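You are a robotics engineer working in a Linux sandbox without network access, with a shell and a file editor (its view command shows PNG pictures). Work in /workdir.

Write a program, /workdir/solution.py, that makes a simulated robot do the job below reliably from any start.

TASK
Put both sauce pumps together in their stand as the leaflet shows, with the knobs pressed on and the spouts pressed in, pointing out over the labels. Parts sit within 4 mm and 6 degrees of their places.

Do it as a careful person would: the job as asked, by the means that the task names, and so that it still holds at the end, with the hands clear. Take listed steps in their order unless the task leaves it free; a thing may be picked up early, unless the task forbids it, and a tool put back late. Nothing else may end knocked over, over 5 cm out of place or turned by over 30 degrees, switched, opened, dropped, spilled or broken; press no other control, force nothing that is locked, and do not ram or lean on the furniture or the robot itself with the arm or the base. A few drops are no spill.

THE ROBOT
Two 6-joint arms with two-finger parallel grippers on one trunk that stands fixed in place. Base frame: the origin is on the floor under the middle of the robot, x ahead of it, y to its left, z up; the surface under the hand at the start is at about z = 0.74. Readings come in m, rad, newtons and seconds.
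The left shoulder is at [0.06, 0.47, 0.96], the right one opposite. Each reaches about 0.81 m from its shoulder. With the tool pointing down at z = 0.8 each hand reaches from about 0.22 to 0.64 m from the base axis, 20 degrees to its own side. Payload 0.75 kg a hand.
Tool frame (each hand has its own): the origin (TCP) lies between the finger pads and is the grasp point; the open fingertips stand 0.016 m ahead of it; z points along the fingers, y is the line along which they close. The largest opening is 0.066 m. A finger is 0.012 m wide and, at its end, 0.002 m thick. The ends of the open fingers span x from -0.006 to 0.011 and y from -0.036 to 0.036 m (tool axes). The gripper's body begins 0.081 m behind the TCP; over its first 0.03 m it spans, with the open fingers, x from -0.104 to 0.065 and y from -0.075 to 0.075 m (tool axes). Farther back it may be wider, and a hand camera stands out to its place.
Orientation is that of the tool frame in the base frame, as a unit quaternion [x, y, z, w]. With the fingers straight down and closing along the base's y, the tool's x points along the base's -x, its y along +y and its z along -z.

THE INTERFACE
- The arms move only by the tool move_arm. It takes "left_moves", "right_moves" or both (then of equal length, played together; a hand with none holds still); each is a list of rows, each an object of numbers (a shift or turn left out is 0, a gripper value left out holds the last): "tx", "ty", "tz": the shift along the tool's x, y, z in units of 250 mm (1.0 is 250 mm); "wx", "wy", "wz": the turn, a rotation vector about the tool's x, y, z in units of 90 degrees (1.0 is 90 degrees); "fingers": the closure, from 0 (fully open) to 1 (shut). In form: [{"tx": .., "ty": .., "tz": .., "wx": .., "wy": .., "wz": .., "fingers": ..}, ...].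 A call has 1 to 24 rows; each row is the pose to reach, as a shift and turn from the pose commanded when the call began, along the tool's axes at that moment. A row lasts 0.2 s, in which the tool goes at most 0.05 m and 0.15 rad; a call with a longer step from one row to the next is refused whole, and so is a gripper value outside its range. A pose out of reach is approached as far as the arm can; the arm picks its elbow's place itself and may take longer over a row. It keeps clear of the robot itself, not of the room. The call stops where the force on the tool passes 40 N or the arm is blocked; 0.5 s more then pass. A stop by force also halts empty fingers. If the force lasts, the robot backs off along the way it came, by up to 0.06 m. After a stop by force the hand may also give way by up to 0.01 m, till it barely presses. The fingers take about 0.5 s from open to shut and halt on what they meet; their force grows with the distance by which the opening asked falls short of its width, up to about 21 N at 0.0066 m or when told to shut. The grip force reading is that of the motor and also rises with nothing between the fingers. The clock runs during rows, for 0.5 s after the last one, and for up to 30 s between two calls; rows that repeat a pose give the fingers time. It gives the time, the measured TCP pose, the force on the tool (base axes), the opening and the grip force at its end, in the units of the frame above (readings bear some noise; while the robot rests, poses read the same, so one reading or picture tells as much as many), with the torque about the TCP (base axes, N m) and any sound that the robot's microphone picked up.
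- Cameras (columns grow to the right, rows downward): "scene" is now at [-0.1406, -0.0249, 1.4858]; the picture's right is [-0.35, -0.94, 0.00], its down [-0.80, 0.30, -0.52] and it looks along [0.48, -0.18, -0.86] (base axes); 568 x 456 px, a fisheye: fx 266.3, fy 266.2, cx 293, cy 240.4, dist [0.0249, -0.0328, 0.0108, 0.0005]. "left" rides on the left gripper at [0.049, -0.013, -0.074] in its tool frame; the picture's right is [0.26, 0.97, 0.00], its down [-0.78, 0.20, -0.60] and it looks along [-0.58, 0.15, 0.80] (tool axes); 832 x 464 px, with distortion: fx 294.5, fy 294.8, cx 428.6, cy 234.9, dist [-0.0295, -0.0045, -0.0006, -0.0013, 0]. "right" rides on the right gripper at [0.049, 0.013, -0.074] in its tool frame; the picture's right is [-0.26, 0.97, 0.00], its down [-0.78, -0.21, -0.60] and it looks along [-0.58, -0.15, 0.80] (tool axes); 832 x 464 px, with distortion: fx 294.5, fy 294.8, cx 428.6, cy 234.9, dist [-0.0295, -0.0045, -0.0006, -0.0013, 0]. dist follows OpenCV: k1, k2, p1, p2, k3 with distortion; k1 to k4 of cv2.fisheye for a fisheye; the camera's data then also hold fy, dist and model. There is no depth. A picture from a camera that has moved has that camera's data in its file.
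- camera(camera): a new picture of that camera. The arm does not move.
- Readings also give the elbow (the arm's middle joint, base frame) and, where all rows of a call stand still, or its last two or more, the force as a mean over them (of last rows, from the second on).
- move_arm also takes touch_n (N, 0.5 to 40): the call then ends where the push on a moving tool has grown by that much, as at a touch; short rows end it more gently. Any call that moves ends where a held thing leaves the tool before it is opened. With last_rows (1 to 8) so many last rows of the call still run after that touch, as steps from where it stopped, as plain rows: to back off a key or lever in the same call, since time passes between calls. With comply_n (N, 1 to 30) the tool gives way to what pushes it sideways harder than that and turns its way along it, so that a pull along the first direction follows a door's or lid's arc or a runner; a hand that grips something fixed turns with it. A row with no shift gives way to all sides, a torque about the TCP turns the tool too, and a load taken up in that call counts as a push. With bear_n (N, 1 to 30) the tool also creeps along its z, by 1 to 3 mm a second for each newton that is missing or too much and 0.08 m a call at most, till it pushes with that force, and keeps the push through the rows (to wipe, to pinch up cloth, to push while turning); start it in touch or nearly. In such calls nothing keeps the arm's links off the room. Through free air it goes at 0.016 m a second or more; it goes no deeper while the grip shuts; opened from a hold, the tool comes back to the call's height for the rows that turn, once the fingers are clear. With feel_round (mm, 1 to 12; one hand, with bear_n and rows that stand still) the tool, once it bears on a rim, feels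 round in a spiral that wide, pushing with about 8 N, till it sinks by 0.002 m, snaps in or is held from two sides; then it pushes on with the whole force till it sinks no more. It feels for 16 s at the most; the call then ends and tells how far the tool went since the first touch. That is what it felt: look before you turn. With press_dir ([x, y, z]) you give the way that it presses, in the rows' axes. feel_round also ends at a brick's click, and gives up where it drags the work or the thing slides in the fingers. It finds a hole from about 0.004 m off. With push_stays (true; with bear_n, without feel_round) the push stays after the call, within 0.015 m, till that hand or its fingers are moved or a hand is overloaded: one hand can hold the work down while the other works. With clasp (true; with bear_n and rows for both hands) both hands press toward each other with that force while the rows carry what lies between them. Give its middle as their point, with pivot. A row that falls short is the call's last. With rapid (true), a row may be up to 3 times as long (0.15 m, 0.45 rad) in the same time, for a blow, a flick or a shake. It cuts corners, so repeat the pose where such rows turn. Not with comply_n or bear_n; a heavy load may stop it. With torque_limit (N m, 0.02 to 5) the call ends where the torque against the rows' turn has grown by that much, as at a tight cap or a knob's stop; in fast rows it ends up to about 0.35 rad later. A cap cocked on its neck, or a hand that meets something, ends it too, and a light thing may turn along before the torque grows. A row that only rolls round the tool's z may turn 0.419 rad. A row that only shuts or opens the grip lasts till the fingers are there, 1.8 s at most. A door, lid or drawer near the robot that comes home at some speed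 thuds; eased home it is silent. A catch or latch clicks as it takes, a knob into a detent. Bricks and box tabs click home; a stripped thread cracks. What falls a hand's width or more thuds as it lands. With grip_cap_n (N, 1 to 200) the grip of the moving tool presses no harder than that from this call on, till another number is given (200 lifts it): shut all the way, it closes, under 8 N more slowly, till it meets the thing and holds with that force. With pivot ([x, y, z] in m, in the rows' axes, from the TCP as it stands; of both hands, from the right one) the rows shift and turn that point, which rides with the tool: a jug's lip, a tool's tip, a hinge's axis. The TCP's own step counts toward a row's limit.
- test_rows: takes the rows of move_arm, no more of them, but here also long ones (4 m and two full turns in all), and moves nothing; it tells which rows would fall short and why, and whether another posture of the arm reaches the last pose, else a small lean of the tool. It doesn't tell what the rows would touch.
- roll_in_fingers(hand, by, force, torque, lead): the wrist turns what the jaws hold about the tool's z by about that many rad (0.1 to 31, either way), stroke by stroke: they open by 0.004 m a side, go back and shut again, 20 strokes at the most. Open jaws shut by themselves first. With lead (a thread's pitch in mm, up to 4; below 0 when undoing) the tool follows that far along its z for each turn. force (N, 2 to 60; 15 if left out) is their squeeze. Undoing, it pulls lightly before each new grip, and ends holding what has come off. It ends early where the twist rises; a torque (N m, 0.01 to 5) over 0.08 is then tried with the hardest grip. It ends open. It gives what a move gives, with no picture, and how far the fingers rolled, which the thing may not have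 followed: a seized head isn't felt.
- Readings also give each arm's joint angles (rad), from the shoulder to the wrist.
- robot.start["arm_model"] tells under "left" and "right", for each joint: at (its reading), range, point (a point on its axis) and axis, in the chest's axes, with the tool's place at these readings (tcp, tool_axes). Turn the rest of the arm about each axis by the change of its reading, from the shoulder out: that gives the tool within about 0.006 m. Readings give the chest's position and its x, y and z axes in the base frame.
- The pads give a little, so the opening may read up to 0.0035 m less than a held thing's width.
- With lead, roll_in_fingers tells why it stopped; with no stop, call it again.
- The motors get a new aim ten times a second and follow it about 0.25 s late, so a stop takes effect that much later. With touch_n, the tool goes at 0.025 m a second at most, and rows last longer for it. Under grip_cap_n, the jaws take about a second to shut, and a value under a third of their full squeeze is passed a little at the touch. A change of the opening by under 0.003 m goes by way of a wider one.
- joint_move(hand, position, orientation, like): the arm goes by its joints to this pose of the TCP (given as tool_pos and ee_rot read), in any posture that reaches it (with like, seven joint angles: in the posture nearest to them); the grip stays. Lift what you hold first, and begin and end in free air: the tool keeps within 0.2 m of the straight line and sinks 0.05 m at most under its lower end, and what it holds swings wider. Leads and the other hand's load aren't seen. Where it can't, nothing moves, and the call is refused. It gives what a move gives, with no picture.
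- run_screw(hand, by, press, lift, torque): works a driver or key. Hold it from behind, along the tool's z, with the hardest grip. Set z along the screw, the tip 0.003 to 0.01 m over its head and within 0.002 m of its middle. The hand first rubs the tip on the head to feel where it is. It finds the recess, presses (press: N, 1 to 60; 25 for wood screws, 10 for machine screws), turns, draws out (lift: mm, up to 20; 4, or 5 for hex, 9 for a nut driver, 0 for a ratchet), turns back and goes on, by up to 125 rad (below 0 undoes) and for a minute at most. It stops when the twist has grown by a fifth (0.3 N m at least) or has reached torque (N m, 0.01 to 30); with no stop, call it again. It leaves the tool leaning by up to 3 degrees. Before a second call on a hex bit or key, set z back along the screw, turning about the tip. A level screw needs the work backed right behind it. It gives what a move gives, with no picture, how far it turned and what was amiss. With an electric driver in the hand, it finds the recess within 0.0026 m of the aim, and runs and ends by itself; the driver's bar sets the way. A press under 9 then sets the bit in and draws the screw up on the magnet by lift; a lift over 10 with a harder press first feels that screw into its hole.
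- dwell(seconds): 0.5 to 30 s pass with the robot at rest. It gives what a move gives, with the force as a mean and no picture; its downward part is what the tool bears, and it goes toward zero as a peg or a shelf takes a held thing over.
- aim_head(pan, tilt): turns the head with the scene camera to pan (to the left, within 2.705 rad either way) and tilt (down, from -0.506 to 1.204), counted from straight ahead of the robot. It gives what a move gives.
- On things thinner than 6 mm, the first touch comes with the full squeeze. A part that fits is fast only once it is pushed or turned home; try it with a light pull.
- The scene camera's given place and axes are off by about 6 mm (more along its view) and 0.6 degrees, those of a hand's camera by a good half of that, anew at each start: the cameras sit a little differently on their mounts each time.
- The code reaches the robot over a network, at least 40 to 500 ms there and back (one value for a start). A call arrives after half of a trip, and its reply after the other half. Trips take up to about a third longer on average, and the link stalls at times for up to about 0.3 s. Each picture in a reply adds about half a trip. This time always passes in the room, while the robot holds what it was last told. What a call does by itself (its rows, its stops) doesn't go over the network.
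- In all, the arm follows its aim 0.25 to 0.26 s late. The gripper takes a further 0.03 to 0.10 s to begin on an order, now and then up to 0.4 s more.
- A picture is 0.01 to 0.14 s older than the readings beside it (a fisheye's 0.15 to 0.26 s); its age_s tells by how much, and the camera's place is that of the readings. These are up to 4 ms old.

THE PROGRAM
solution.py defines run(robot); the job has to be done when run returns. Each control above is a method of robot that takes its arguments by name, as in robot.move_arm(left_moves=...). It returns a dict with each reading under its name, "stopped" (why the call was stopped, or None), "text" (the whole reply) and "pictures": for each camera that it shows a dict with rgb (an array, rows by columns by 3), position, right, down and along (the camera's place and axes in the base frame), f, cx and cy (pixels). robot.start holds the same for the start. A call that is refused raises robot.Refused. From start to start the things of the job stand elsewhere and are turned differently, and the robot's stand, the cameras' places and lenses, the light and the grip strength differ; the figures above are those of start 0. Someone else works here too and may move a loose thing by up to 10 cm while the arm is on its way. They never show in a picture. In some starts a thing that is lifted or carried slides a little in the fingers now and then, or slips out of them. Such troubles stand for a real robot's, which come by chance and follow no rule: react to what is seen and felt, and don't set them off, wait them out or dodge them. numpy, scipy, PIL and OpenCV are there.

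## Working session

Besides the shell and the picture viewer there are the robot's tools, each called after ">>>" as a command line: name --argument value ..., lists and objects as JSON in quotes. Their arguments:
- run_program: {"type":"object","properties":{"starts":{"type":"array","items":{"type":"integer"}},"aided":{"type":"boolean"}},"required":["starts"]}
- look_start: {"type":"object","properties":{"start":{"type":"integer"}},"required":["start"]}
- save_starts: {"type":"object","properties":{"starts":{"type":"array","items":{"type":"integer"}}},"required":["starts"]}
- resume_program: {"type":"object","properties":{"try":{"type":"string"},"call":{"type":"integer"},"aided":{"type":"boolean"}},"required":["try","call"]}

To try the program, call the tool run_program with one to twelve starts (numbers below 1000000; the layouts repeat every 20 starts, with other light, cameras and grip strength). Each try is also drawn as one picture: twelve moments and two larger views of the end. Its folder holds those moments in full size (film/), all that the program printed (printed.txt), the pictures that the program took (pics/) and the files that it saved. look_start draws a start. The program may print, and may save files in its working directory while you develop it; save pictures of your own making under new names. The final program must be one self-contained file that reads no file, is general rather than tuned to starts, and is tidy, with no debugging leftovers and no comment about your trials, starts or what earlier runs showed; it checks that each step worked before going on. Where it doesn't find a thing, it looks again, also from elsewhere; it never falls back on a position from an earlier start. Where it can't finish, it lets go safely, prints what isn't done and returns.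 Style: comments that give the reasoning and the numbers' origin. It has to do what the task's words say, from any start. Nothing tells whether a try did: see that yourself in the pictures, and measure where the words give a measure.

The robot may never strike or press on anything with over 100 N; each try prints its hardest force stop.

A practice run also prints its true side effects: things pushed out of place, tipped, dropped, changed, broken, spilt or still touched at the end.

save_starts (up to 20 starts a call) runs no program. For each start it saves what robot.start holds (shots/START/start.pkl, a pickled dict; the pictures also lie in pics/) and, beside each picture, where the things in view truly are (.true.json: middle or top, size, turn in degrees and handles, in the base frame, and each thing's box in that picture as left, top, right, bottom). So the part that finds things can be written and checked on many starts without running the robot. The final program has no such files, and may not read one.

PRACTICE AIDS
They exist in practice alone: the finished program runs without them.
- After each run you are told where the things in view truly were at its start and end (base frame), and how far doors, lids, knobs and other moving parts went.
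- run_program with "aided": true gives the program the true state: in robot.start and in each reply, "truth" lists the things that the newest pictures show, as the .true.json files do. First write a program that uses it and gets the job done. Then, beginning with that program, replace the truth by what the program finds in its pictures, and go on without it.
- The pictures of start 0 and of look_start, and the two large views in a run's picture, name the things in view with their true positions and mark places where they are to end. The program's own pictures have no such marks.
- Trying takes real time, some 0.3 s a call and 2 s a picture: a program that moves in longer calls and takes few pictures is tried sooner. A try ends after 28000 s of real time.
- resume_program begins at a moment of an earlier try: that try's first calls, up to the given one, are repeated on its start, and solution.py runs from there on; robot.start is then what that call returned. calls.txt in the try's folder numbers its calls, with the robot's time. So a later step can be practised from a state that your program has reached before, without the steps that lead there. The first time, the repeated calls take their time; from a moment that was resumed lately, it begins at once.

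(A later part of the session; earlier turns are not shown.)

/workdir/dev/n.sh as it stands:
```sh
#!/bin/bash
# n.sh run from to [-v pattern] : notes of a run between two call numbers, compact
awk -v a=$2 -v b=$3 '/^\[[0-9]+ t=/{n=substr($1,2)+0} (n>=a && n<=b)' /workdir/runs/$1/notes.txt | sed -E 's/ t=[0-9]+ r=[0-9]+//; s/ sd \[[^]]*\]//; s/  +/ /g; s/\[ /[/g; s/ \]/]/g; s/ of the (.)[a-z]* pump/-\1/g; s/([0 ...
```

```bash
cd /workdir; dev/n.sh 011_start2 230 380 'hand \[|settle|approach|saved|lifted|\] (jar|stand|grip)[-a-z]* \[|File|\^|~' | sed -E 's/truth.*(yellow jar.*)/truth \1/' | cut -c1-200 | awk '/=====/{p=($0~/-y/)} p' | head -70; echo; dev/n.sh 011_start0 208 240 'File|\^|~' | cut -c1-160 | head -50
```

```text
[230] ===== ball-y
[230] plan right lean 0.0 [0.5 0.7 1.6 -0. 0.7 -0.1] [0.8 0.9 1.1 0.0 1.0 -0.0]
[233] ball-y [0.1 0.0 0. -0. 0. 0.0] [1. 8.]
[235] ball-y [-0.2 -0.1 -0. 0. -0. -0.] [1. 28.]
[236] at grasp [-0.9 0.0 -1.4 0.0 0.0 0.0]
[237] gap 0.014 moved [-0.8 -1.1 -2.1 -0.2 0.1 0.1]
[241] barrel-y [0.2 -0.0 -0.0 0.2 0.0 -0.] [0.7 125.0]
[241] seen [-3.3 -0.6 23.2] [0.5 -0.2 -0.] pad [-1.8 -0.8 8.4]
[242] down 12.0 [3.0 -0.2 11.7] [-3.7 -3.6 0.2]
[245] barrel-y [0.2 0.1 0.0 0.0 -0.0 -0.] [0.7 122.6]
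[245] seen [0.3 0.7 5.5] [0.1 0.2 0.] pad [-1.9 -0.9 8.5]
[246] down -1.0 [-0.0 -1.1 -3.1] [-1.3 -0.3 1.]
[251] ball-y [-0. -0. 0. 0. 0. 0.] [0. 0.]
[251] placed [-0. 0. 0. 0. -0. -0.]
[251] truth yellow jar [0 -49 55] t0 z8-103; barrel [-12 -47 64] t20 z15-113
[278] ===== spring-y
[278] plan right lean 0.0 [0.4 0.8 1.3 -0. 0.9 0.0] [0.8 0.9 1.1 0.0 1.0 -0.0]
[281] spring-y [0.6 0.4 -0. -0. -0. -0.0] [0.6 154.9]
[283] spring-y [-0.2 -0.4 0. -0. -0. 0.0] [0.5 173.7]
[284] at grasp [-0.4 0.6 -0.2 0.0 -0.0 -0.0]
[285] gap 0.0215 moved [-0.8 0.9 -0.7 -0.0 -0.0 0.1]
[289] barrel-y [0.3 -0.2 -0.0 -0.0 0.1 0.] [0.1 122.5]
[289] seen [-5.2 0.5 24.1] [1.6 -1.8 -0.0] pad [-0.7 0.0 28.9]
[290] down 12.0 [1.8 -1.4 11.2] [-3.9 -3.8 -0.7]
[294] barrel-y [0.1 0.1 0.0 -0.0 0.0 0.] [0.1 124.5]
[294] seen [0.3 0.0 3.5] [-0.1 0.0 0.] pad [-0.8 0. 29.3]
[295] down -3.5 [1.5 0.6 -1.6] [1.7 0.1 2.1]
[296] down -9.0 [3.4 -2.5 -8.3] [4. 0.6 3.3]
[297] down -16.0 [5.1 -2.8 -13.3] [3.4 -0.9 3.1]
[302] spring-y [0. -0. 0. 0. -0. 0.] [0. 0.]
[302] placed [-0. 0. 0. 0. -0. 0.]
[302] truth yellow jar [-1 -49 55] t0 z8-103; barrel [-13 -47 64] t20 z15-113; spring [21 -60 48] t37 z27-70
[336] ===== piston-y
[336] plan left lean 40.0 [-0.4 1.2 0.6 -0.0 0.5 0.0] [-1.0 1.0 0.8 0. 0.5 -0.0]
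[339] piston-y [-0.0 0.1 -0. -0. -0. 0.0] [0.8 107.]
[341] piston-y [0.3 -0.2 -0. -0. 0. 0.0] [0.8 137.6]
[342] at grasp [-1.3 0.0 0.0 -0.0 -0.0 -0.0]
[343] gap 0.0108 moved [-0.8 -1.1 0.1 -0.1 -0.2 -0.3]
[347] barrel-y [0.0 0.0 -0. -0. 0.0 0.] [0.0 54.5]
[347] seen [-0.0 -2.6 28.4] [0.5 -0.5 -0.0] pad [-0.9 0.5 63.6]
[348] down 12.0 [2.7 1.5 12.3] [0.1 -0.9 1.7]
[351] barrel-y [0.1 0.1 -0. -0.0 0.0 0.] [0.0 65.7]
[351] seen [-0.7 0.0 3.0] [-0.4 -0.0 0.] pad [-0.9 0.5 63.5]
[352] down -4.0 [0.7 -0.1 -0.9] [-2.3 3.3 1.]
[353] down -9.0 [3.7 1. -8.8] [1.7 -0.5 2.6]
[354] down -20.8 [6.8 0.9 -17.7] [2.7 -0.8 3.2]
[355] down -32.8 [10.1 2.4 -27.] [3.5 0.4 3.2]
[356] press 1 [10.9 6.0 -31.4] [-0.3 2.4 1.3] [-2.1 13.0 6.1 -9.3 -4.9 7.7]
[359] barrel-y [0.1 0.0 -0.0 -0.0 0.0 0.] [0.0 125.4]
[359] seen [10.2 5.8 -30.9] [0.1 -0.6 -0.] pad [0.0 0.1 63.2]
[359] above seat [10.7 5.7 11.0 0.1 -0.6 -0.]
[364] piston-y [-0.2 0.0 -0.3 -0.0 -0.4 0.0] [0.1 77.6]
[364] placed [-0.0 0.2 -0.3 -0.3 -0.1 0.0]
[364] truth yellow jar [-1 -49 55] t0 z8-103; barrel [-13 -47 64] t20 z15-113; spring [21 -60 48] t38 z27-70; yellow piston [10 -30 102] t19 z58-146

[208] left hand [0.4 1.0 1.8 0.2 0.0 0.0] [0.6 621.0]
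[208] right hand [0.4 -0.0 -0.4 0.0 0.1 0.0] [0.8 617.9]
[208] ball-r [-0. -0. -0. 0. 0. 0.] [0. 0.]
[208] placed [0. 0. -0. 0. 0. -0.]
[208] truth red jar [0 49 55] t0 z8-103; barrel [0 49 56] t0 z12-100; yellow jar [1 -49 55] t0 z8-103; barrel [2 -49 56] t0 z12-100
[208] saved state
[208] ===== ball-y
[208] plan right lean 0.0 [0.5 0.8 1.4 -0. 0.8 0.0] [0.8 0.9 1.0 0.0 1.0 -0.0]
[210] approach [-0.9 0.5 -0.9 0.1 0.3 -0.4]
[211] right hand [-1.0 0.5 -1.2 0.0 -0.2 0.4] [0.7 616.4]
[211] ball-y [-0.0 -0.0 -0. 0. -0. -0.0] [1. 14.]
[212] approach [0.7 -0.1 0.3 -0.2 0.1 0.2]
[213] right hand [0.3 0.4 -0.1 0.0 0.0 -0.1] [0.7 703.9]
[213] ball-y [0.0 -0.0 -0. 0. -0. -0.0] [0.9 31.]
[214] settle [0.5 0.7 0.4]
[214] at grasp [0.5 0.7 0.4 0.3 -0.1 -0.0]
[215] gap 0.0146 moved [1.1 0.3 -0.0 0.5 -0.2 0.0]
[216] lifted, gap 0.0146
[219] right hand [-0.1 -1. 1.2 0.7 -0.1 0.1] [0.7 825.9]
[219] left hand [-0.3 -0.7 -0.8 0.2 0.0 0.3] [0.7 810.4]
[219] barrel-y [0.2 0.1 0.0 0.1 0.0 -0.] [0.8 149.4]
[219] grip [0.5 0.6 -1.0 -0.0 0.0 0.0] [0.8 39.]
[219] seen [-2.6 1.9 23.0] [0.5 0.3 -0.] pad [0.3 0.2 10.9]
[220] down 12.0 [2.7 -1.8 13.5] [0.3 1. 1.2]
[221] settle [-1.0 0.4 -0.8]
[222] settle [1.1 -1.4 -2.4]
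[223] settle [-1.7 0.9 1.2]
[224] settle [1.9 0.5 2.4]
[226] right hand [0.5 0.1 -0.1 -0.1 0.1 0.0] [0.6 806.4]
[226] left hand [-0.0 -0.3 -0.3 0.0 -0.0 -0.] [0.7 791.3]
[226] barrel-y [0.3 -0.0 0.0 -0.0 -0.0 0.] [0.7 143.0]
[226] grip [0.0 -0.0 -0. 0.0 -0.0 -0.] [0.7 35.]
[226] seen [2.2 0.5 7.3] [0.1 -0.3 -0.] pad [0.2 0.3 10.9]
[227] settle [-0.6 0.8 0.3]
[228] settle [0.3 -0.7 2.3]
[229] settle [1.0 -0.1 1.4]
[230] settle [-1.4 -0.2 -0.3]
[232] right hand [-0.6 -0.1 0.0 0.0 -0.1 0.0] [0.6 790.9]
[232] left hand [-0.1 -0.0 -0.1 0.0 0.0 -0.0] [0.7 786.2]
[232] barrel-y [-0.2 0.1 0.0 0.1 -0.1 -0.] [0.7 133.1]
[232] grip [0.0 0.0 -0.0 0.0 -0.0 -0.] [0.7 34.]
[232] seen [-1.5 -0.2 4.5] [-0.0 -0.0 -0.] pad [0.1 0.2 11.0]
[233] settle [-0.0 0.0 -1.9]
[235] right hand [0.1 0.5 -0.0 0.0 -0.0 0.0] [0.6 792.5]
[235] left hand [-0.0 -0.0 -0.1 0.0 -0.0 -0.0] [0.7 785.2]
[235] barrel-y [0.0 0.0 0.0 0.0 -0.0 -0.] [0.7 137.2]
[235] grip [0.1 0.2 -0.2 0.0 -0.0 -0.] [0.7 34.]
[235] seen [0.3 0.8 2.7] [-0. -0.0 -0.] pad [-0.0 0.1 11.3]
[236] down -1.0 [0.6 0.9 0.1] [1.4 0.6 1.1]
[237] down -1.0 [-0.5 -1.1 -4.8] [-1.4 -2.7 0.2]
```

```bash
cd /workdir; ls; ls dev; wc -l dev/*.py; cat dev/a_head.py dev/b_mesh.py dev/c_parts.py
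```

```text
dev
m1.png
m2.png
m3.png
pics
runs
shots
solution.py
start0
a_head.py
b_mesh.py
base.py
build.py
c_parts.py
crop.py
d_vis.py
dbg.py
dump.py
e1.py
e2.py
e3.py
e_arm.py
f_bench.py
fingerfit.py
g_plan.py
geo.py
h_work.py
hook.py
looks.py
mont.py
n.sh
replay.py
state2.pkl
state3.pkl
t1.py
t2.py
    66 dev/a_head.py
    70 dev/b_mesh.py
    71 dev/base.py
    17 dev/build.py
   121 dev/c_parts.py
    12 dev/crop.py
   285 dev/d_vis.py
    29 dev/dbg.py
     7 dev/dump.py
    32 dev/e1.py
    34 dev/e2.py
    56 dev/e3.py
   214 dev/e_arm.py
   177 dev/f_bench.py
    32 dev/fingerfit.py
   164 dev/g_plan.py
   152 dev/geo.py
   203 dev/h_work.py
    64 dev/hook.py
    90 dev/looks.py
    14 dev/mont.py
    27 dev/replay.py
    50 dev/t1.py
    16 dev/t2.py
  2003 total
import cv2
import numpy as np
from scipy.linalg import block_diag
from scipy.spatial import cKDTree
from scipy.spatial.transform import Rotation

MM = 0.001
DEG = np.pi / 180
UP = np.array([0.0, 0.0, 1.0])


# ---------------------------------------------------------------------------
# Poses: 4 x 4 matrices. A twist is a shift and a rotation vector, both along
# the axes of the outer frame, the turn being about the pose's own origin.
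# ---------------------------------------------------------------------------

def turn(vector):
    return cv2.Rodrigues(np.asarray(vector, float))[0]


def pose(position=(0, 0, 0), axes=None, yaw=0.0):
    T = np.eye(4)
    T[:3, :3] = turn(UP * yaw) if axes is None else axes
    T[:3, 3] = position
    return T


def inv(T):
    return pose(-T[:3, :3].T @ T[:3, 3], T[:3, :3].T)


def apply(T, points):
    return np.asarray(points) @ T[:3, :3].T + T[:3, 3]


def nudged(T, twist):
    return pose(T[:3, 3] + twist[:3], turn(twist[3:]) @ T[:3, :3])


def shifted(T, shift):
    return pose(T[:3, 3] + shift, T[:3, :3])


def twist_between(A, B):
    return np.r_[B[:3, 3] - A[:3, 3], Rotation.from_matrix(B[:3, :3] @ A[:3, :3].T).as_rotvec()]


def yaw_of(T):
    return np.arctan2(T[1, 0], T[0, 0])


def tilt_of(T):
    return np.arccos(np.clip(T[2, 2], -1, 1))


def wrap(angle):
    return (angle + np.pi) % (2 * np.pi) - np.pi


def unit(v):
    return v / np.maximum(np.linalg.norm(v, axis=-1, keepdims=True), 1e-15)


def norm(v):
    return float(np.linalg.norm(v))

# ---------------------------------------------------------------------------
# Shapes. Every thing is a set of skins, each stretched over a stack of rings.
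# ---------------------------------------------------------------------------

GREY, BLUE, RED, YELLOW, BLACK, STEEL, WHITE = range(7)


class Mesh:
    """Four-sided faces and the edges between them, from (colour, rings in mm) pairs.

    Rings run anticlockwise and are stacked up the outside and down the inside."""

    def __init__(self, *skins, crease=32 * DEG, grain=2.5 * MM):
        quads, normals, colours, ends, sides = [], [], [], [], []
        for colour, rings in skins:
            a = np.asarray(rings, float) * MM
            b = np.roll(a, -1, axis=1)
            q = np.stack([a[:-1], b[:-1], b[1:], a[1:]], axis=2)
            n = unit(np.cross(q[:, :, 2] - q[:, :, 0], q[:, :, 3] - q[:, :, 1]))
            quads.append(q.reshape(-1, 4, 3))
            normals.append(n.reshape(-1, 3))
            colours.append(np.full(n.shape[0] * n.shape[1], colour))
            ends += [np.stack([a[:-1], a[1:]], 2), np.stack([a[1:-1], b[1:-1]], 2)]
            sides += [np.stack([n, np.roll(n, 1, axis=1)], 2), np.stack([n[:-1], n[1:]], 2)]
        self.quads, self.normals, self.colours = map(np.concatenate, (quads, normals, colours))
        self.ends = np.concatenate([e.reshape(-1, 2, 3) for e in ends])
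        self.sides = np.concatenate([s.reshape(-1, 2, 3) for s in sides])
        self.crease = (self.sides[:, 0] * self.sides[:, 1]).sum(1) < np.cos(crease)
        self.corners = self.quads[:, 0]
        self.middle = (self.corners.min(0) + self.corners.max(0)) / 2
        self.radius = np.linalg.norm(self.quads - self.middle, axis=2).max()
        # Points all over the skins, `grain` apart, for keeping clear of things.
        points = []
        for a, b, c, d in self.quads:
            u, v = (np.linspace(0, 1, int(max(norm(p - q), norm(r - s)) / grain) + 2)[:, None]
                    for p, q, r, s in ((a, b, c, d), (a, d, b, c)))
            points.append(((a + u * (b - a))[:, None] * (1 - v) + (d + u * (c - d))[:, None] * v).reshape(-1, 3))
        points = np.concatenate(points)
        self.cloud = points[np.unique(np.round(points / grain * 1.4), axis=0, return_index=True)[1]]


def lathe(profile, x=0.0, n=28):
    """Rings of a round thing from (radius, height) pairs."""
    a = np.arange(n) * 2 * np.pi / n
    return [np.c_[x + r * np.cos(a), r * np.sin(a), np.full(n, z)] for r, z in profile]


def slab(profile, y=0.0, n=4):
    """Rings of a rounded rectangle from (half length, half width, corner radius, height)."""
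    return [[(sx * (hx - r) + r * np.cos(a), y + sy * (hy - r) + r * np.sin(a), z)
             for k, (sx, sy) in enumerate([(1, 1), (-1, 1), (-1, -1), (1, -1)])
             for a in (k + np.linspace(0, 1, n)) * np.pi / 2] for hx, hy, r, z in profile]


def block(*levels):
    """Rings of a closed block from (x0, x1, y0, y1, height) rectangles."""
    rings = [np.array([(x1, y1, z), (x0, y1, z), (x0, y0, z), (x1, y0, z)]) for x0, x1, y0, y1, z in levels]
    return [np.tile(rings[0].mean(0), (4, 1))] + rings + [np.tile(rings[-1].mean(0), (4, 1))]


def pipe(path, radius, square_to, n):
    """Rings of a pipe along a path that never runs in the direction `square_to`."""
    path = np.array(path, float)
    ahead = unit(np.gradient(path, axis=0))
    first = unit(np.cross(square_to, ahead))
    a = np.arange(n)[:, None] * 2 * np.pi / n
    rings = [p + radius * (np.cos(a) * u + np.sin(a) * np.cross(t, u)) for p, t, u in zip(path, ahead, first)]
    return [np.tile(path[0], (n, 1))] + rings + [np.tile(path[-1], (n, 1))]


# Sizes in mm, measured from close pictures of the parts. Each part's frame has
# its origin in the middle of its foot and z up; x runs away from the labels.

def tray_mesh(outward):
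    """The tray with its nests; the origin is on its floor."""
    rim = slab([(0, 0, 0, -4), (164, 134, 11, -4), (165, 135, 11.5, 8.3), (164, 134, 10.5, 9.8),
                (163, 133, 9.5, 8.3), (162, 132, 8.5, 0), (0, 0, 0, 0)], 5 * outward, n=6)
    ring = lathe([(15.7, -1), (15.7, 10), (12.7, 10), (12.7, 0)])
    tee = lathe([(7.5, -1), (7.5, 12), (0, 12)], n=20)
    socket = lathe([(8.5, -1), (8.5, 11), (0, 11)], 21.5, 20)
    post = lathe([(3.5, -1), (3.5, 39.5), (0, 39.5)], -3.5, 12)
    nests = [("piston", ring), ("ball", tee), ("spout", socket), ("spout", post)]
    return Mesh((BLUE, rim), *[(BLUE, rings + KINDS[kind].nest * [1, outward, 1]) for kind, rings in nests],
                grain=4 * MM)


def stand_mesh():
    walls = [block((-62, -46, -100, 100, 0), (-62, -46, -100, 100, 46.8), (-62, -61.7, -100, 100, 49.9)),
             block((46, 62, -100, 100, 0), (46, 62, -100, 100, 46.8), (61.7, 62, -100, 100, 49.9)),
             block((-46, 46, -21, 21, 0), (-46, 46, -21, 21, 45.8), (-46, 46, -18.2, 18.2, 50)),
             block((-46, 46, 79, 100, 0), (-46, 46, 79, 100, 45.8), (-46, 46, 81.8, 100, 50)),
             block((-46, 46, -100, -79, 0), (-46, 46, -100, -79, 45.8), (-46, 46, -100, -81.8, 50)),
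             block((-46, 46, -80, 80, 0), (-46, 46, -80, 80, 8))]
    labels = [(colour, block((-62.2, -61, y, y + 80, 15), (-62.2, -61, y, y + 80, 41)))
              for colour, y in ((RED, 10), (YELLOW, -90))]
    return Mesh(*[(STEEL, wall) for wall in walls], *labels, crease=20 * DEG, grain=3 * MM)


def jar_mesh(colour):
    wall = slab([(0, 0, 0, 0), (45, 28, 3.3, 0), (45, 28, 3.3, 94.2), (44.2, 27.2, 2.5, 95),
                 (42.6, 25.6, 1, 95), (42.6, 25.6, 1, 3), (0, 0, 0, 3)])
    seat = lathe([(21.9, 3), (21.9, 24), (21.1, 24), (16.6, 19.5), (16.6, 4), (0, 4)])
    return Mesh((colour, wall), (colour, seat))


def barrel_mesh(_):
    return Mesh((STEEL, lathe([(0, 0), (15.2, 0), (16, 0.8), (16, 87.6), (14.5, 88), (12.5, 86.4), (12.5, 10), (0, 10)])))


def ball_mesh(_):
    return Mesh((WHITE, lathe([(8 * np.sin(a), 8 - 8 * np.cos(a)) for a in np.linspace(0, np.pi, 13)], n=24)))


def spring_mesh(_):
    t = np.linspace(0, 1, 113)
    coil = np.c_[10.3 * np.cos(14 * np.pi * t), 10.3 * np.sin(14 * np.pi * t), 1 + 34 * t]
    return Mesh((STEEL, pipe(coil, 0.95, UP, 6)), crease=np.pi)


def piston_mesh(colour):
    return Mesh((colour, lathe([(0, 0), (12, 0), (12, 18), (5.9, 18), (5.9, 71.5), (3.9, 72),
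                                (3.9, 79.7), (2.6, 81), (0, 81)])))


def lid_mesh(_):
    plate = block((-42, 42, -25, 25, 0), (-42, 42, -25, 25, 7), (-46.5, 46.5, -29.5, 29.5, 7),
                  (-46.5, 46.5, -29.5, 29.5, 10.3))
    guide = lathe([(11.9, 9), (11.9, 25), (7.1, 25), (7.1, 10.3)])
    socket = lathe([(8.8, 9), (8.8, 22.3), (6.2, 22.3), (4.6, 20.8), (4.6, 13), (0, 13)], -31.2)
    return Mesh((STEEL, plate), (STEEL, guide), (STEEL, socket))


def spout_mesh(_):
    bend = [(-7 + 7 * np.cos(a), 0, 34.8 + 7 * np.sin(a)) for a in np.linspace(0, np.pi / 2, 5)]
    nozzle = [(-35.8, 0, 41.8), (-38.2, 0, 41.4), (-40.2, 0, 40.2), (-41.7, 0, 38.3), (-46.2, 0, 30.2)]
    stem = lathe([(0, 0), (3.5, 0), (4.5, 1), (4.5, 9), (7.3, 9), (7.3, 25.5), (5.8, 27), (0, 27)], n=24)
    return Mesh((STEEL, stem), (STEEL, pipe([(0, 0, 26)] + bend + nozzle, 4.5, (0, 1, 0), 16)))


def knob_mesh(colour):
    return Mesh((colour, lathe([(0, 0), (8.9, 0), (8.9, 12.8), (16, 12.8), (16, 21.8), (13, 25), (0, 25)])))


class Kind:
    """What there is to know about one kind of part; lengths are given in mm.

    nest: its place in a tray, y counting outward.
    grip: the height of the pads on it, and its width there.
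    base, seat: the kind of thing that it goes into, and where.
    gates: the narrow places on the way there, each as the kind of thing that it meets,
        the height on that thing and the height on itself.
    drop: how far it falls after it is let go.
    push: the force (N) that takes it home.
    turns: how many turns look alike; 0 if it is round."""

    def __init__(self, mesh, nest, grip, base, seat, gates, drop=0, push=4, turns=0):
        self.mesh, self.base, self.push, self.turns = mesh, base, push, turns
        self.nest, self.seat = np.array(nest, float), np.array(seat) * MM
        self.grip, self.width, self.drop = np.array([*grip, drop]) * MM
        self.gates = [(kind, there * MM, own * MM) for kind, there, own in gates]


# In the leaflet's order.
KINDS = {
    "jar": Kind(jar_mesh, (85, 75, 0), (82, 56), "stand", (0, 50, 8), [("stand", 50, 0)], turns=2),
    "barrel": Kind(barrel_mesh, (110, 0, 0), (78, 31.5), "jar", (0, 0, 4), [("jar", 95, 0), ("jar", 24, 0)]),
    "ball": Kind(ball_mesh, (-110, -75, 10), (10, 16), "barrel", (0, 0, 10), [("barrel", 88, 0)], drop=77),
    "spring": Kind(spring_mesh, (-35, -75, 0), (29, 22), "barrel", (0, 0, 10), [("barrel", 88, 0)], drop=62),
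    "piston": Kind(piston_mesh, (100, -75, 0), (63, 12), "barrel", (0, 0, 46), [("barrel", 88, 0)], push=1),
    "lid": Kind(lid_mesh, (-60, 75, 0), (22, 24), "jar", (0, 0, 88), [("piston", 81, 0), ("jar", 95, 0)], turns=1),
    "spout": Kind(spout_mesh, (25.5, -7, 2), (21, 14.6), "lid", (-31.2, 0, 13.3), [("lid", 22.3, 0)], push=25, turns=1),
    "knob": Kind(knob_mesh, (-100, -7, 0), (21, 32), "piston", (0, 0, 72), [("piston", 81, 0)], push=25),
}


def finger_meshes(sign):
    """The tip of a finger, and the rest of it, with y counted from its pad."""
    def part(*levels):
        return block(*[(x0, x1, *sorted((sign * y0, sign * y1)), z) for x0, x1, y0, y1, z in levels])
    waist = (-16.4, 18.7, 4.1, 19.5, -30)
    return (Mesh((BLACK, part(waist, (-1.1, 9, 0.1, 1.1, 15.8))[1:]), crease=np.pi),
            Mesh((BLACK, part((-28, 28, 4, 42, -81), (-27, 29, 4, 38, -50), waist)), grain=6 * MM))


def body_mesh():
    """The gripper's housing, its camera and the bracket opposite, in the tool's frame."""
    boxes = [(-32, 32, -75, 75, -130, -81), (-40, 40, -35, 35, -210, -130),
             (32, 66, -28, 28, -105, -78), (-125, -32, -28, 28, -150, -96)]
    return Mesh(*[(BLACK, block((*box[:4], box[4]), (*box[:4], box[5]))) for box in boxes], grain=10 * MM)
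```

```bash
cd /workdir; cat dev/d_vis.py
```

```text
# ---------------------------------------------------------------------------
# Vision: the edges that the shapes would show are matched to those of the
# pictures, and the poses of cameras and things are fitted to the matches.
# ---------------------------------------------------------------------------

class Thing:
    """Something with a pose T; with a parent, `local` is its pose in the parent's frame."""

    def __init__(self, name, mesh=None, local=None, parent=None):
        self.name, self.mesh, self.parent = name, mesh, parent
        self.local = np.eye(4) if local is None else local

    @property
    def T(self):
        return self.local if self.parent is None else self.parent.T @ self.local

    @T.setter
    def T(self, T):
        self.local = T if self.parent is None else inv(self.parent.T) @ T

    @property
    def at(self):
        return self.T[:3, 3]

    def rest_on(self, parent):
        T = self.T
        self.parent = parent
        self.T = T

    def rides_on(self, other):
        return self is other or (self.parent is not None and self.parent.rides_on(other))


class View:
    """A picture, with the thing that stands for its camera."""

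    def __init__(self, picture, camera):
        self.camera, self.hand = camera, []
        self.focus = np.array([picture["f"], picture.get("fy", picture["f"])])
        self.centre = np.array([picture["cx"], picture["cy"]])
        self.dist = np.array(picture["dist"], float)
        self.fisheye = picture["model"] == "fisheye"
        self.rgb = picture["rgb"]
        self.size = np.array(self.rgb.shape[1::-1])
        image = cv2.GaussianBlur(self.rgb.astype(np.float32), (0, 0), 0.7)
        # Most of the room is grey, so the median colour tells the camera's cast.
        cast = np.median(image[::4, ::4] / (image[::4, ::4].mean(2, keepdims=True) + 1), axis=(0, 1))
        image /= np.clip(cast / cast.mean(), 0.9, 1.1)
        self.image = image
        r, g, b = image.transpose(2, 0, 1)
        level = image.max(2) + 15
        # How blue, red, yellow and black each pixel is: about 1 on such things and 0 on grey.
        tints = [(b - r) / level / 0.5, (r - np.maximum(g, b)) / level / 0.55 - 2 * np.maximum(g - b, 0) / level,
                 (np.minimum(g, r) - b) / level / 0.5, 2 - 2 * level / np.percentile(level[::4, ::4], 70)]
        self.tints = np.clip(np.dstack(tints), 0, 1)

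    def pixels(self, p):
        """Pixels of points given in the camera's frame."""
        xy = p[..., :2] / np.maximum(p[..., 2:], 1e-4)
        r2 = (xy ** 2).sum(-1, keepdims=True)
        k = self.dist
        if self.fisheye:
            r = np.sqrt(r2) + 1e-9
            t = np.arctan(r)
            xy = xy * t * (1 + t ** 2 * (k[0] + t ** 2 * (k[1] + t ** 2 * (k[2] + t ** 2 * k[3])))) / r
        else:
            r2 = np.minimum(r2, 4.0)  # the polynomial folds back far outside the picture
            mixed = 2 * (xy * k[[3, 2]]).sum(-1, keepdims=True)
            xy = xy * (1 + r2 * (k[0] + r2 * (k[1] + r2 * k[4])) + mixed) + r2 * k[[3, 2]]
        return xy * self.focus + self.centre

    def project(self, points):
        return self.pixels(apply(inv(self.camera.T), points))

    def inside(self, uv, margin=3):
        return ((uv > margin) & (uv < self.size - 1 - margin)).all(-1)


def sample(image, uv):
    uv = uv.astype(np.float32)
    return cv2.remap(image, uv[..., 0], uv[..., 1], cv2.INTER_LINEAR, borderMode=cv2.BORDER_REPLICATE)


def cast(view, things, rays):
    """Distance, colour, normal and thing number of what unit rays from the camera meet first."""
    depth, colour = np.full(len(rays), 9.0), np.full(len(rays), GREY)
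    normal, owner = np.zeros((len(rays), 3)), np.full(len(rays), -1)
    for number, thing in enumerate(things):
        mesh, T = thing.mesh, inv(thing.T) @ view.camera.T
        eye, d = T[:3, 3], rays @ T[:3, :3].T
        to_middle = mesh.middle - eye
        along = np.maximum(d @ to_middle, 0)
        near = np.flatnonzero(to_middle @ to_middle - along ** 2 < mesh.radius ** 2)
        offset = ((mesh.quads[:, 0] - eye) * mesh.normals).sum(1)
        front = np.flatnonzero(offset < -1e-9)
        if not len(near) or not len(front):
            continue
        q = mesh.quads[front] - eye
        fences = np.cross(q, np.roll(q, -1, axis=1)).astype(np.float32)
        within = np.ones((len(near), len(front)), bool)
        for k in range(4):
            within &= d[near].astype(np.float32) @ fences[:, k].T <= 1e-11
        ray, face = np.nonzero(within)
        ray, face = near[ray], front[face]
        reach = offset[face] / np.minimum((d[ray] * mesh.normals[face]).sum(1), -1e-9)
        order = np.argsort(-reach)
        order = order[reach[order] < depth[ray[order]]]
        ray, face = ray[order], face[order]
        depth[ray], colour[ray], owner[ray] = reach[order], mesh.colours[face], number
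        normal[ray] = mesh.normals[face] @ T[:3, :3]
    return depth, colour, normal, owner


class Edges:
    """Points on the edges that a thing would show in a view, and the colours on either side."""

    def __init__(self, view, thing, things, spacing=3.0, most=500):
        self.view, self.thing = view, thing
        mesh, T = thing.mesh, inv(view.camera.T) @ thing.T
        facing = (mesh.sides * (inv(T)[:3, 3] - mesh.ends[:, :1])).sum(2) > 0
        outline = facing[:, 0] != facing[:, 1]
        shown = np.flatnonzero(outline | (mesh.crease & facing.all(1)))
        ends = apply(T, mesh.ends[shown])
        length = np.linalg.norm(unit(ends[:, 0]) - unit(ends[:, 1]), axis=1) * view.focus[0]
        total = np.cumsum(length)
        marks = np.arange(0.0, total[-1], max(spacing, total[-1] / most / 2))
        k = np.searchsorted(total, marks)
        share = (1 - (total[k] - marks) / length[k])[:, None]
        p = ends[k, 0] * (1 - share) + ends[k, 1] * share
        keep = (p[:, 2] > 0.4 * np.linalg.norm(p, axis=1)) & view.inside(view.pixels(p))
        p, k, share = p[keep], k[keep], share[keep]
        ray = unit(p)
        across = unit(np.cross(ray, ends[k, 1] - ends[k, 0])) / view.focus[0]
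        offsets = (0, -0.4, 0.4, -2.0, 2.0)
        hits = cast(view, things, unit(np.concatenate([ray + o * across for o in offsets])))
        depth, colour, normal, owner = (h.reshape(len(offsets), len(p), *h.shape[1:]) for h in hits)
        distance = np.linalg.norm(p, axis=1)
        # An edge counts if nothing hides it, no finger is beside it, and its two sides differ.
        differ = ((colour[3] != colour[4]) | ((normal[1] * normal[2]).sum(1) < 0.9)
                  | (np.abs(depth[1] - depth[2]) > 4 * MM))
        keep = ((depth[0] > distance - 0.8 * MM) & differ & (colour[1] == colour[3]) & (colour[2] == colour[4])
                & (owner[1:3] == things.index(thing)).any(0))
        if mesh.colours[0] != BLACK:
            keep &= (colour != BLACK).all(0)
        self.edge, self.share = shown[k[keep]], share[keep]
        self.points = apply(inv(T), p[keep])
        self.uv = view.pixels(p[keep])
        self.normal = unit(view.pixels(ray[keep] + across[keep]) - self.uv)
        self.colours = colour[3:, keep]
        # Expected change of the tints across the edge.
        self.change = np.eye(7)[self.colours[1]][:, 1:5] - np.eye(7)[self.colours[0]][:, 1:5]
        self.weight = np.where(self.colours[0] != self.colours[1], 1.0, 0.35)

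    def match(self, reach, count=5):
        """Find the likeliest edges of the picture within `reach` pixels along each normal."""
        steps = np.arange(-reach - 2.5, reach + 3, 0.5)
        uv = self.uv[:, None] + steps[:, None] * self.normal[:, None]
        along = self.normal[:, None, ::-1] * [1.2, -1.2]
        lines = [sample(self.view.image, uv + k * along) for k in (-1, 0, 1)]
        line = sum(lines) / 3
        slope = np.linalg.norm(line[:, 6:-4] - line[:, 4:-6], axis=2)
        slant = np.linalg.norm(lines[2] - lines[0], axis=2)[:, 5:-5] / 2.4
        contrast = np.maximum(slope - 1.5 * slant - 1.0, 0) / (line[:, 5:-5].max(2) + 30)
        tints = sample(self.view.tints, uv)
        change = tints[:, 10:] - tints[:, :-10]
        tinted = self.change.any(1)[:, None]
        agreed = (change * self.change[:, None]).sum(2) / np.maximum(np.abs(self.change).sum(1), 1)[:, None]
        plain = np.clip(1.2 - 1.5 * np.abs(change[..., :3]).max(2), 0.1, 1)
        # Steel mirrors the blue of the tray that it stands on.
        mirrored = (np.sort(self.colours, axis=0).T == [BLUE, STEEL]).all(1)[:, None]
        fitting = np.where(tinted, np.clip(agreed * 2.2, 0.6 * mirrored, 1), plain)
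        score = (contrast / (contrast + 0.04) * fitting * self.view.inside(uv[:, 5:-5], 1))[:, 1:-1]
        before, peak, after = slope[:, :-2], slope[:, 1:-1], slope[:, 2:]
        score *= (peak > before) & (peak >= after)
        offset = steps[6:-6] + 0.25 * (after - before) / np.maximum(2 * peak - before - after, 1e-6)
        best = np.argsort(-score, axis=1)[:, :count]
        self.offsets, self.scores = np.take_along_axis(offset, best, 1), np.take_along_axis(score, best, 1)

    def moved(self, points=None):
        """How far the points now lie along their normals from where they were sampled."""
        points = apply(self.thing.T, self.points) if points is None else points
        return ((self.view.project(points) - self.uv) * self.normal).sum(-1)

    def pull(self, blur):
        """Offset to the matched edge and its weight, shared softly among the candidates."""
        gaps = self.offsets - self.moved()[:, None]
        shares = self.scores * np.exp(-0.5 * (gaps / blur) ** 2)
        total = shares.sum(1)
        return (shares * gaps).sum(1) / (total + 1e-9), self.weight * total / (total + 0.25)

    def slopes(self):
        """Points in the base frame, and how their offsets change as they shift."""
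        points = apply(self.thing.T, self.points)
        now = self.moved(points)
        return points, np.stack([self.moved(points + 1e-5 * e) - now for e in np.eye(3)], 1) / 1e-5

    def support(self):
        """Weight of the points that lie on an edge of the picture, and of all points."""
        gaps = self.offsets - self.moved()[:, None]
        found = (np.minimum(self.scores / 0.35, 1) * np.exp(-0.5 * (gaps / 0.9) ** 4)).max(1)
        return np.array([found @ self.weight, self.weight.sum()])


def spread(xy, z, tilt, yaw):
    """Standard deviations of a pose along its own axes, from millimetres and degrees."""
    return np.array([xy * MM, xy * MM, z * MM, tilt * DEG, tilt * DEG, yaw * DEG])


def find_edges(views, targets, things, reach, **options):
    found = [Edges(view, thing, things + view.hand, **options) for view in views for thing in targets]
    found = [edges for edges in found if len(edges.points)]
    for edges in found:
        edges.match(reach)
    return found


def fit(views, targets, things, free, reaches=(8, 3), expected=None):
    """Fit the poses in `free` (thing: spread) so that the targets' edges meet the pictures'.

    Each pose is held toward its expected one (by default the one it has) by its spread.
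    Returns the matches and the standard deviations that are left."""
    expected = {thing: thing.local for thing in free} | (expected or {})
    stiffness = block_diag(*[t.T[:3, :3] / part ** 2 @ t.T[:3, :3].T
                             for t, both in free.items() for part in (both[:3], both[3:])])
    for reach in reaches:
        found = find_edges(views, targets, things, reach, spacing=3.0 if reach < 5 else 5.0)
        for blur in np.geomspace(reach * 0.6, max(0.7, reach * 0.18), 7):
            H = stiffness.copy()
            g = stiffness @ np.concatenate([
                twist_between(t.T, expected[t] if t.parent is None else t.parent.T @ expected[t]) for t in free])
            for edges in found:
                gap, weight = edges.pull(blur)
                points, slopes = edges.slopes()
                J = np.concatenate([(edges.thing.rides_on(t) - edges.view.camera.rides_on(t))
                                    * np.c_[slopes, np.cross(points - t.at, slopes)] for t in free], axis=1)
                # Neighbouring points err together, so each counts as less sure than its blur.
                weighted = J.T * weight / (2 * blur) ** 2
                H += weighted @ J
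                g += weighted @ gap
            step = np.linalg.solve(H, g).reshape(-1, 6)
            for thing, twist in sorted(zip(free, step), key=lambda pair: -sum(map(pair[0].rides_on, free))):
                thing.T = nudged(thing.T, twist)
    return found, dict(zip(free, np.sqrt(np.diag(np.linalg.inv(H))).reshape(-1, 6)))


def support(found, *things):
    """Share of the things' expected edges that the pictures show, and their weight."""
    seen, total = sum((e.support() for e in found if not things or e.thing in things), np.zeros(2))
    return seen / max(total, 1e-9), total


def search(view, targets, things, mover, poses, width=3.0):
    """Scores of many poses of `mover` (a thing or the camera), which must differ little in turn.

    Edges between colours score by the change of tint across them, others by their contrast."""
    found = [Edges(view, thing, things, spacing=4.0, most=100) for thing in targets]
    points = np.concatenate([apply(e.thing.T, e.points) for e in found])
    if len(points) < 8:
        return np.zeros(len(poses))
    normal, change, weight = (np.concatenate([getattr(e, name) for e in found]) for name in ("normal", "change", "weight"))
    change = change / np.maximum(np.abs(change).sum(1, keepdims=True), 1)
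    tinted = change.any(1)
    tints = cv2.GaussianBlur(view.tints, (0, 0), width / 2)
    shades = cv2.GaussianBlur(np.log(view.image.mean(2) + 25), (0, 0), width / 3)
    moves = np.asarray(poses) @ inv(mover.T)
    if view.camera.rides_on(mover):
        moves = np.linalg.inv(moves)
    scores = []
    for some in np.array_split(inv(view.camera.T) @ moves, len(moves) // 2000 + 1):
        uv = view.pixels(points @ some[:, :3, :3].transpose(0, 2, 1) + some[:, None, :3, 3])
        agreed = ((sample(tints, uv + width * normal) - sample(tints, uv - width * normal)) * change).sum(2)
        across, along = (np.abs(sample(shades, uv + step) - sample(shades, uv - step))
                         for step in (normal * width / 2, normal[:, ::-1] * [width / 2, -width / 2]))
        contrast = (across - along) / (across + along + 0.1)
        scores.append((np.where(tinted, agreed, contrast) * view.inside(uv, 0)) @ weight / weight.sum())
    return np.concatenate(scores)


def grid(*ranges):
    """All combinations of values within each (half width, step) of zero."""
    axes = [np.arange(-(half // step), half // step + 1) * step for half, step in ranges]
    return np.stack(np.meshgrid(*axes, indexing="ij"), -1).reshape(-1, len(axes))
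```

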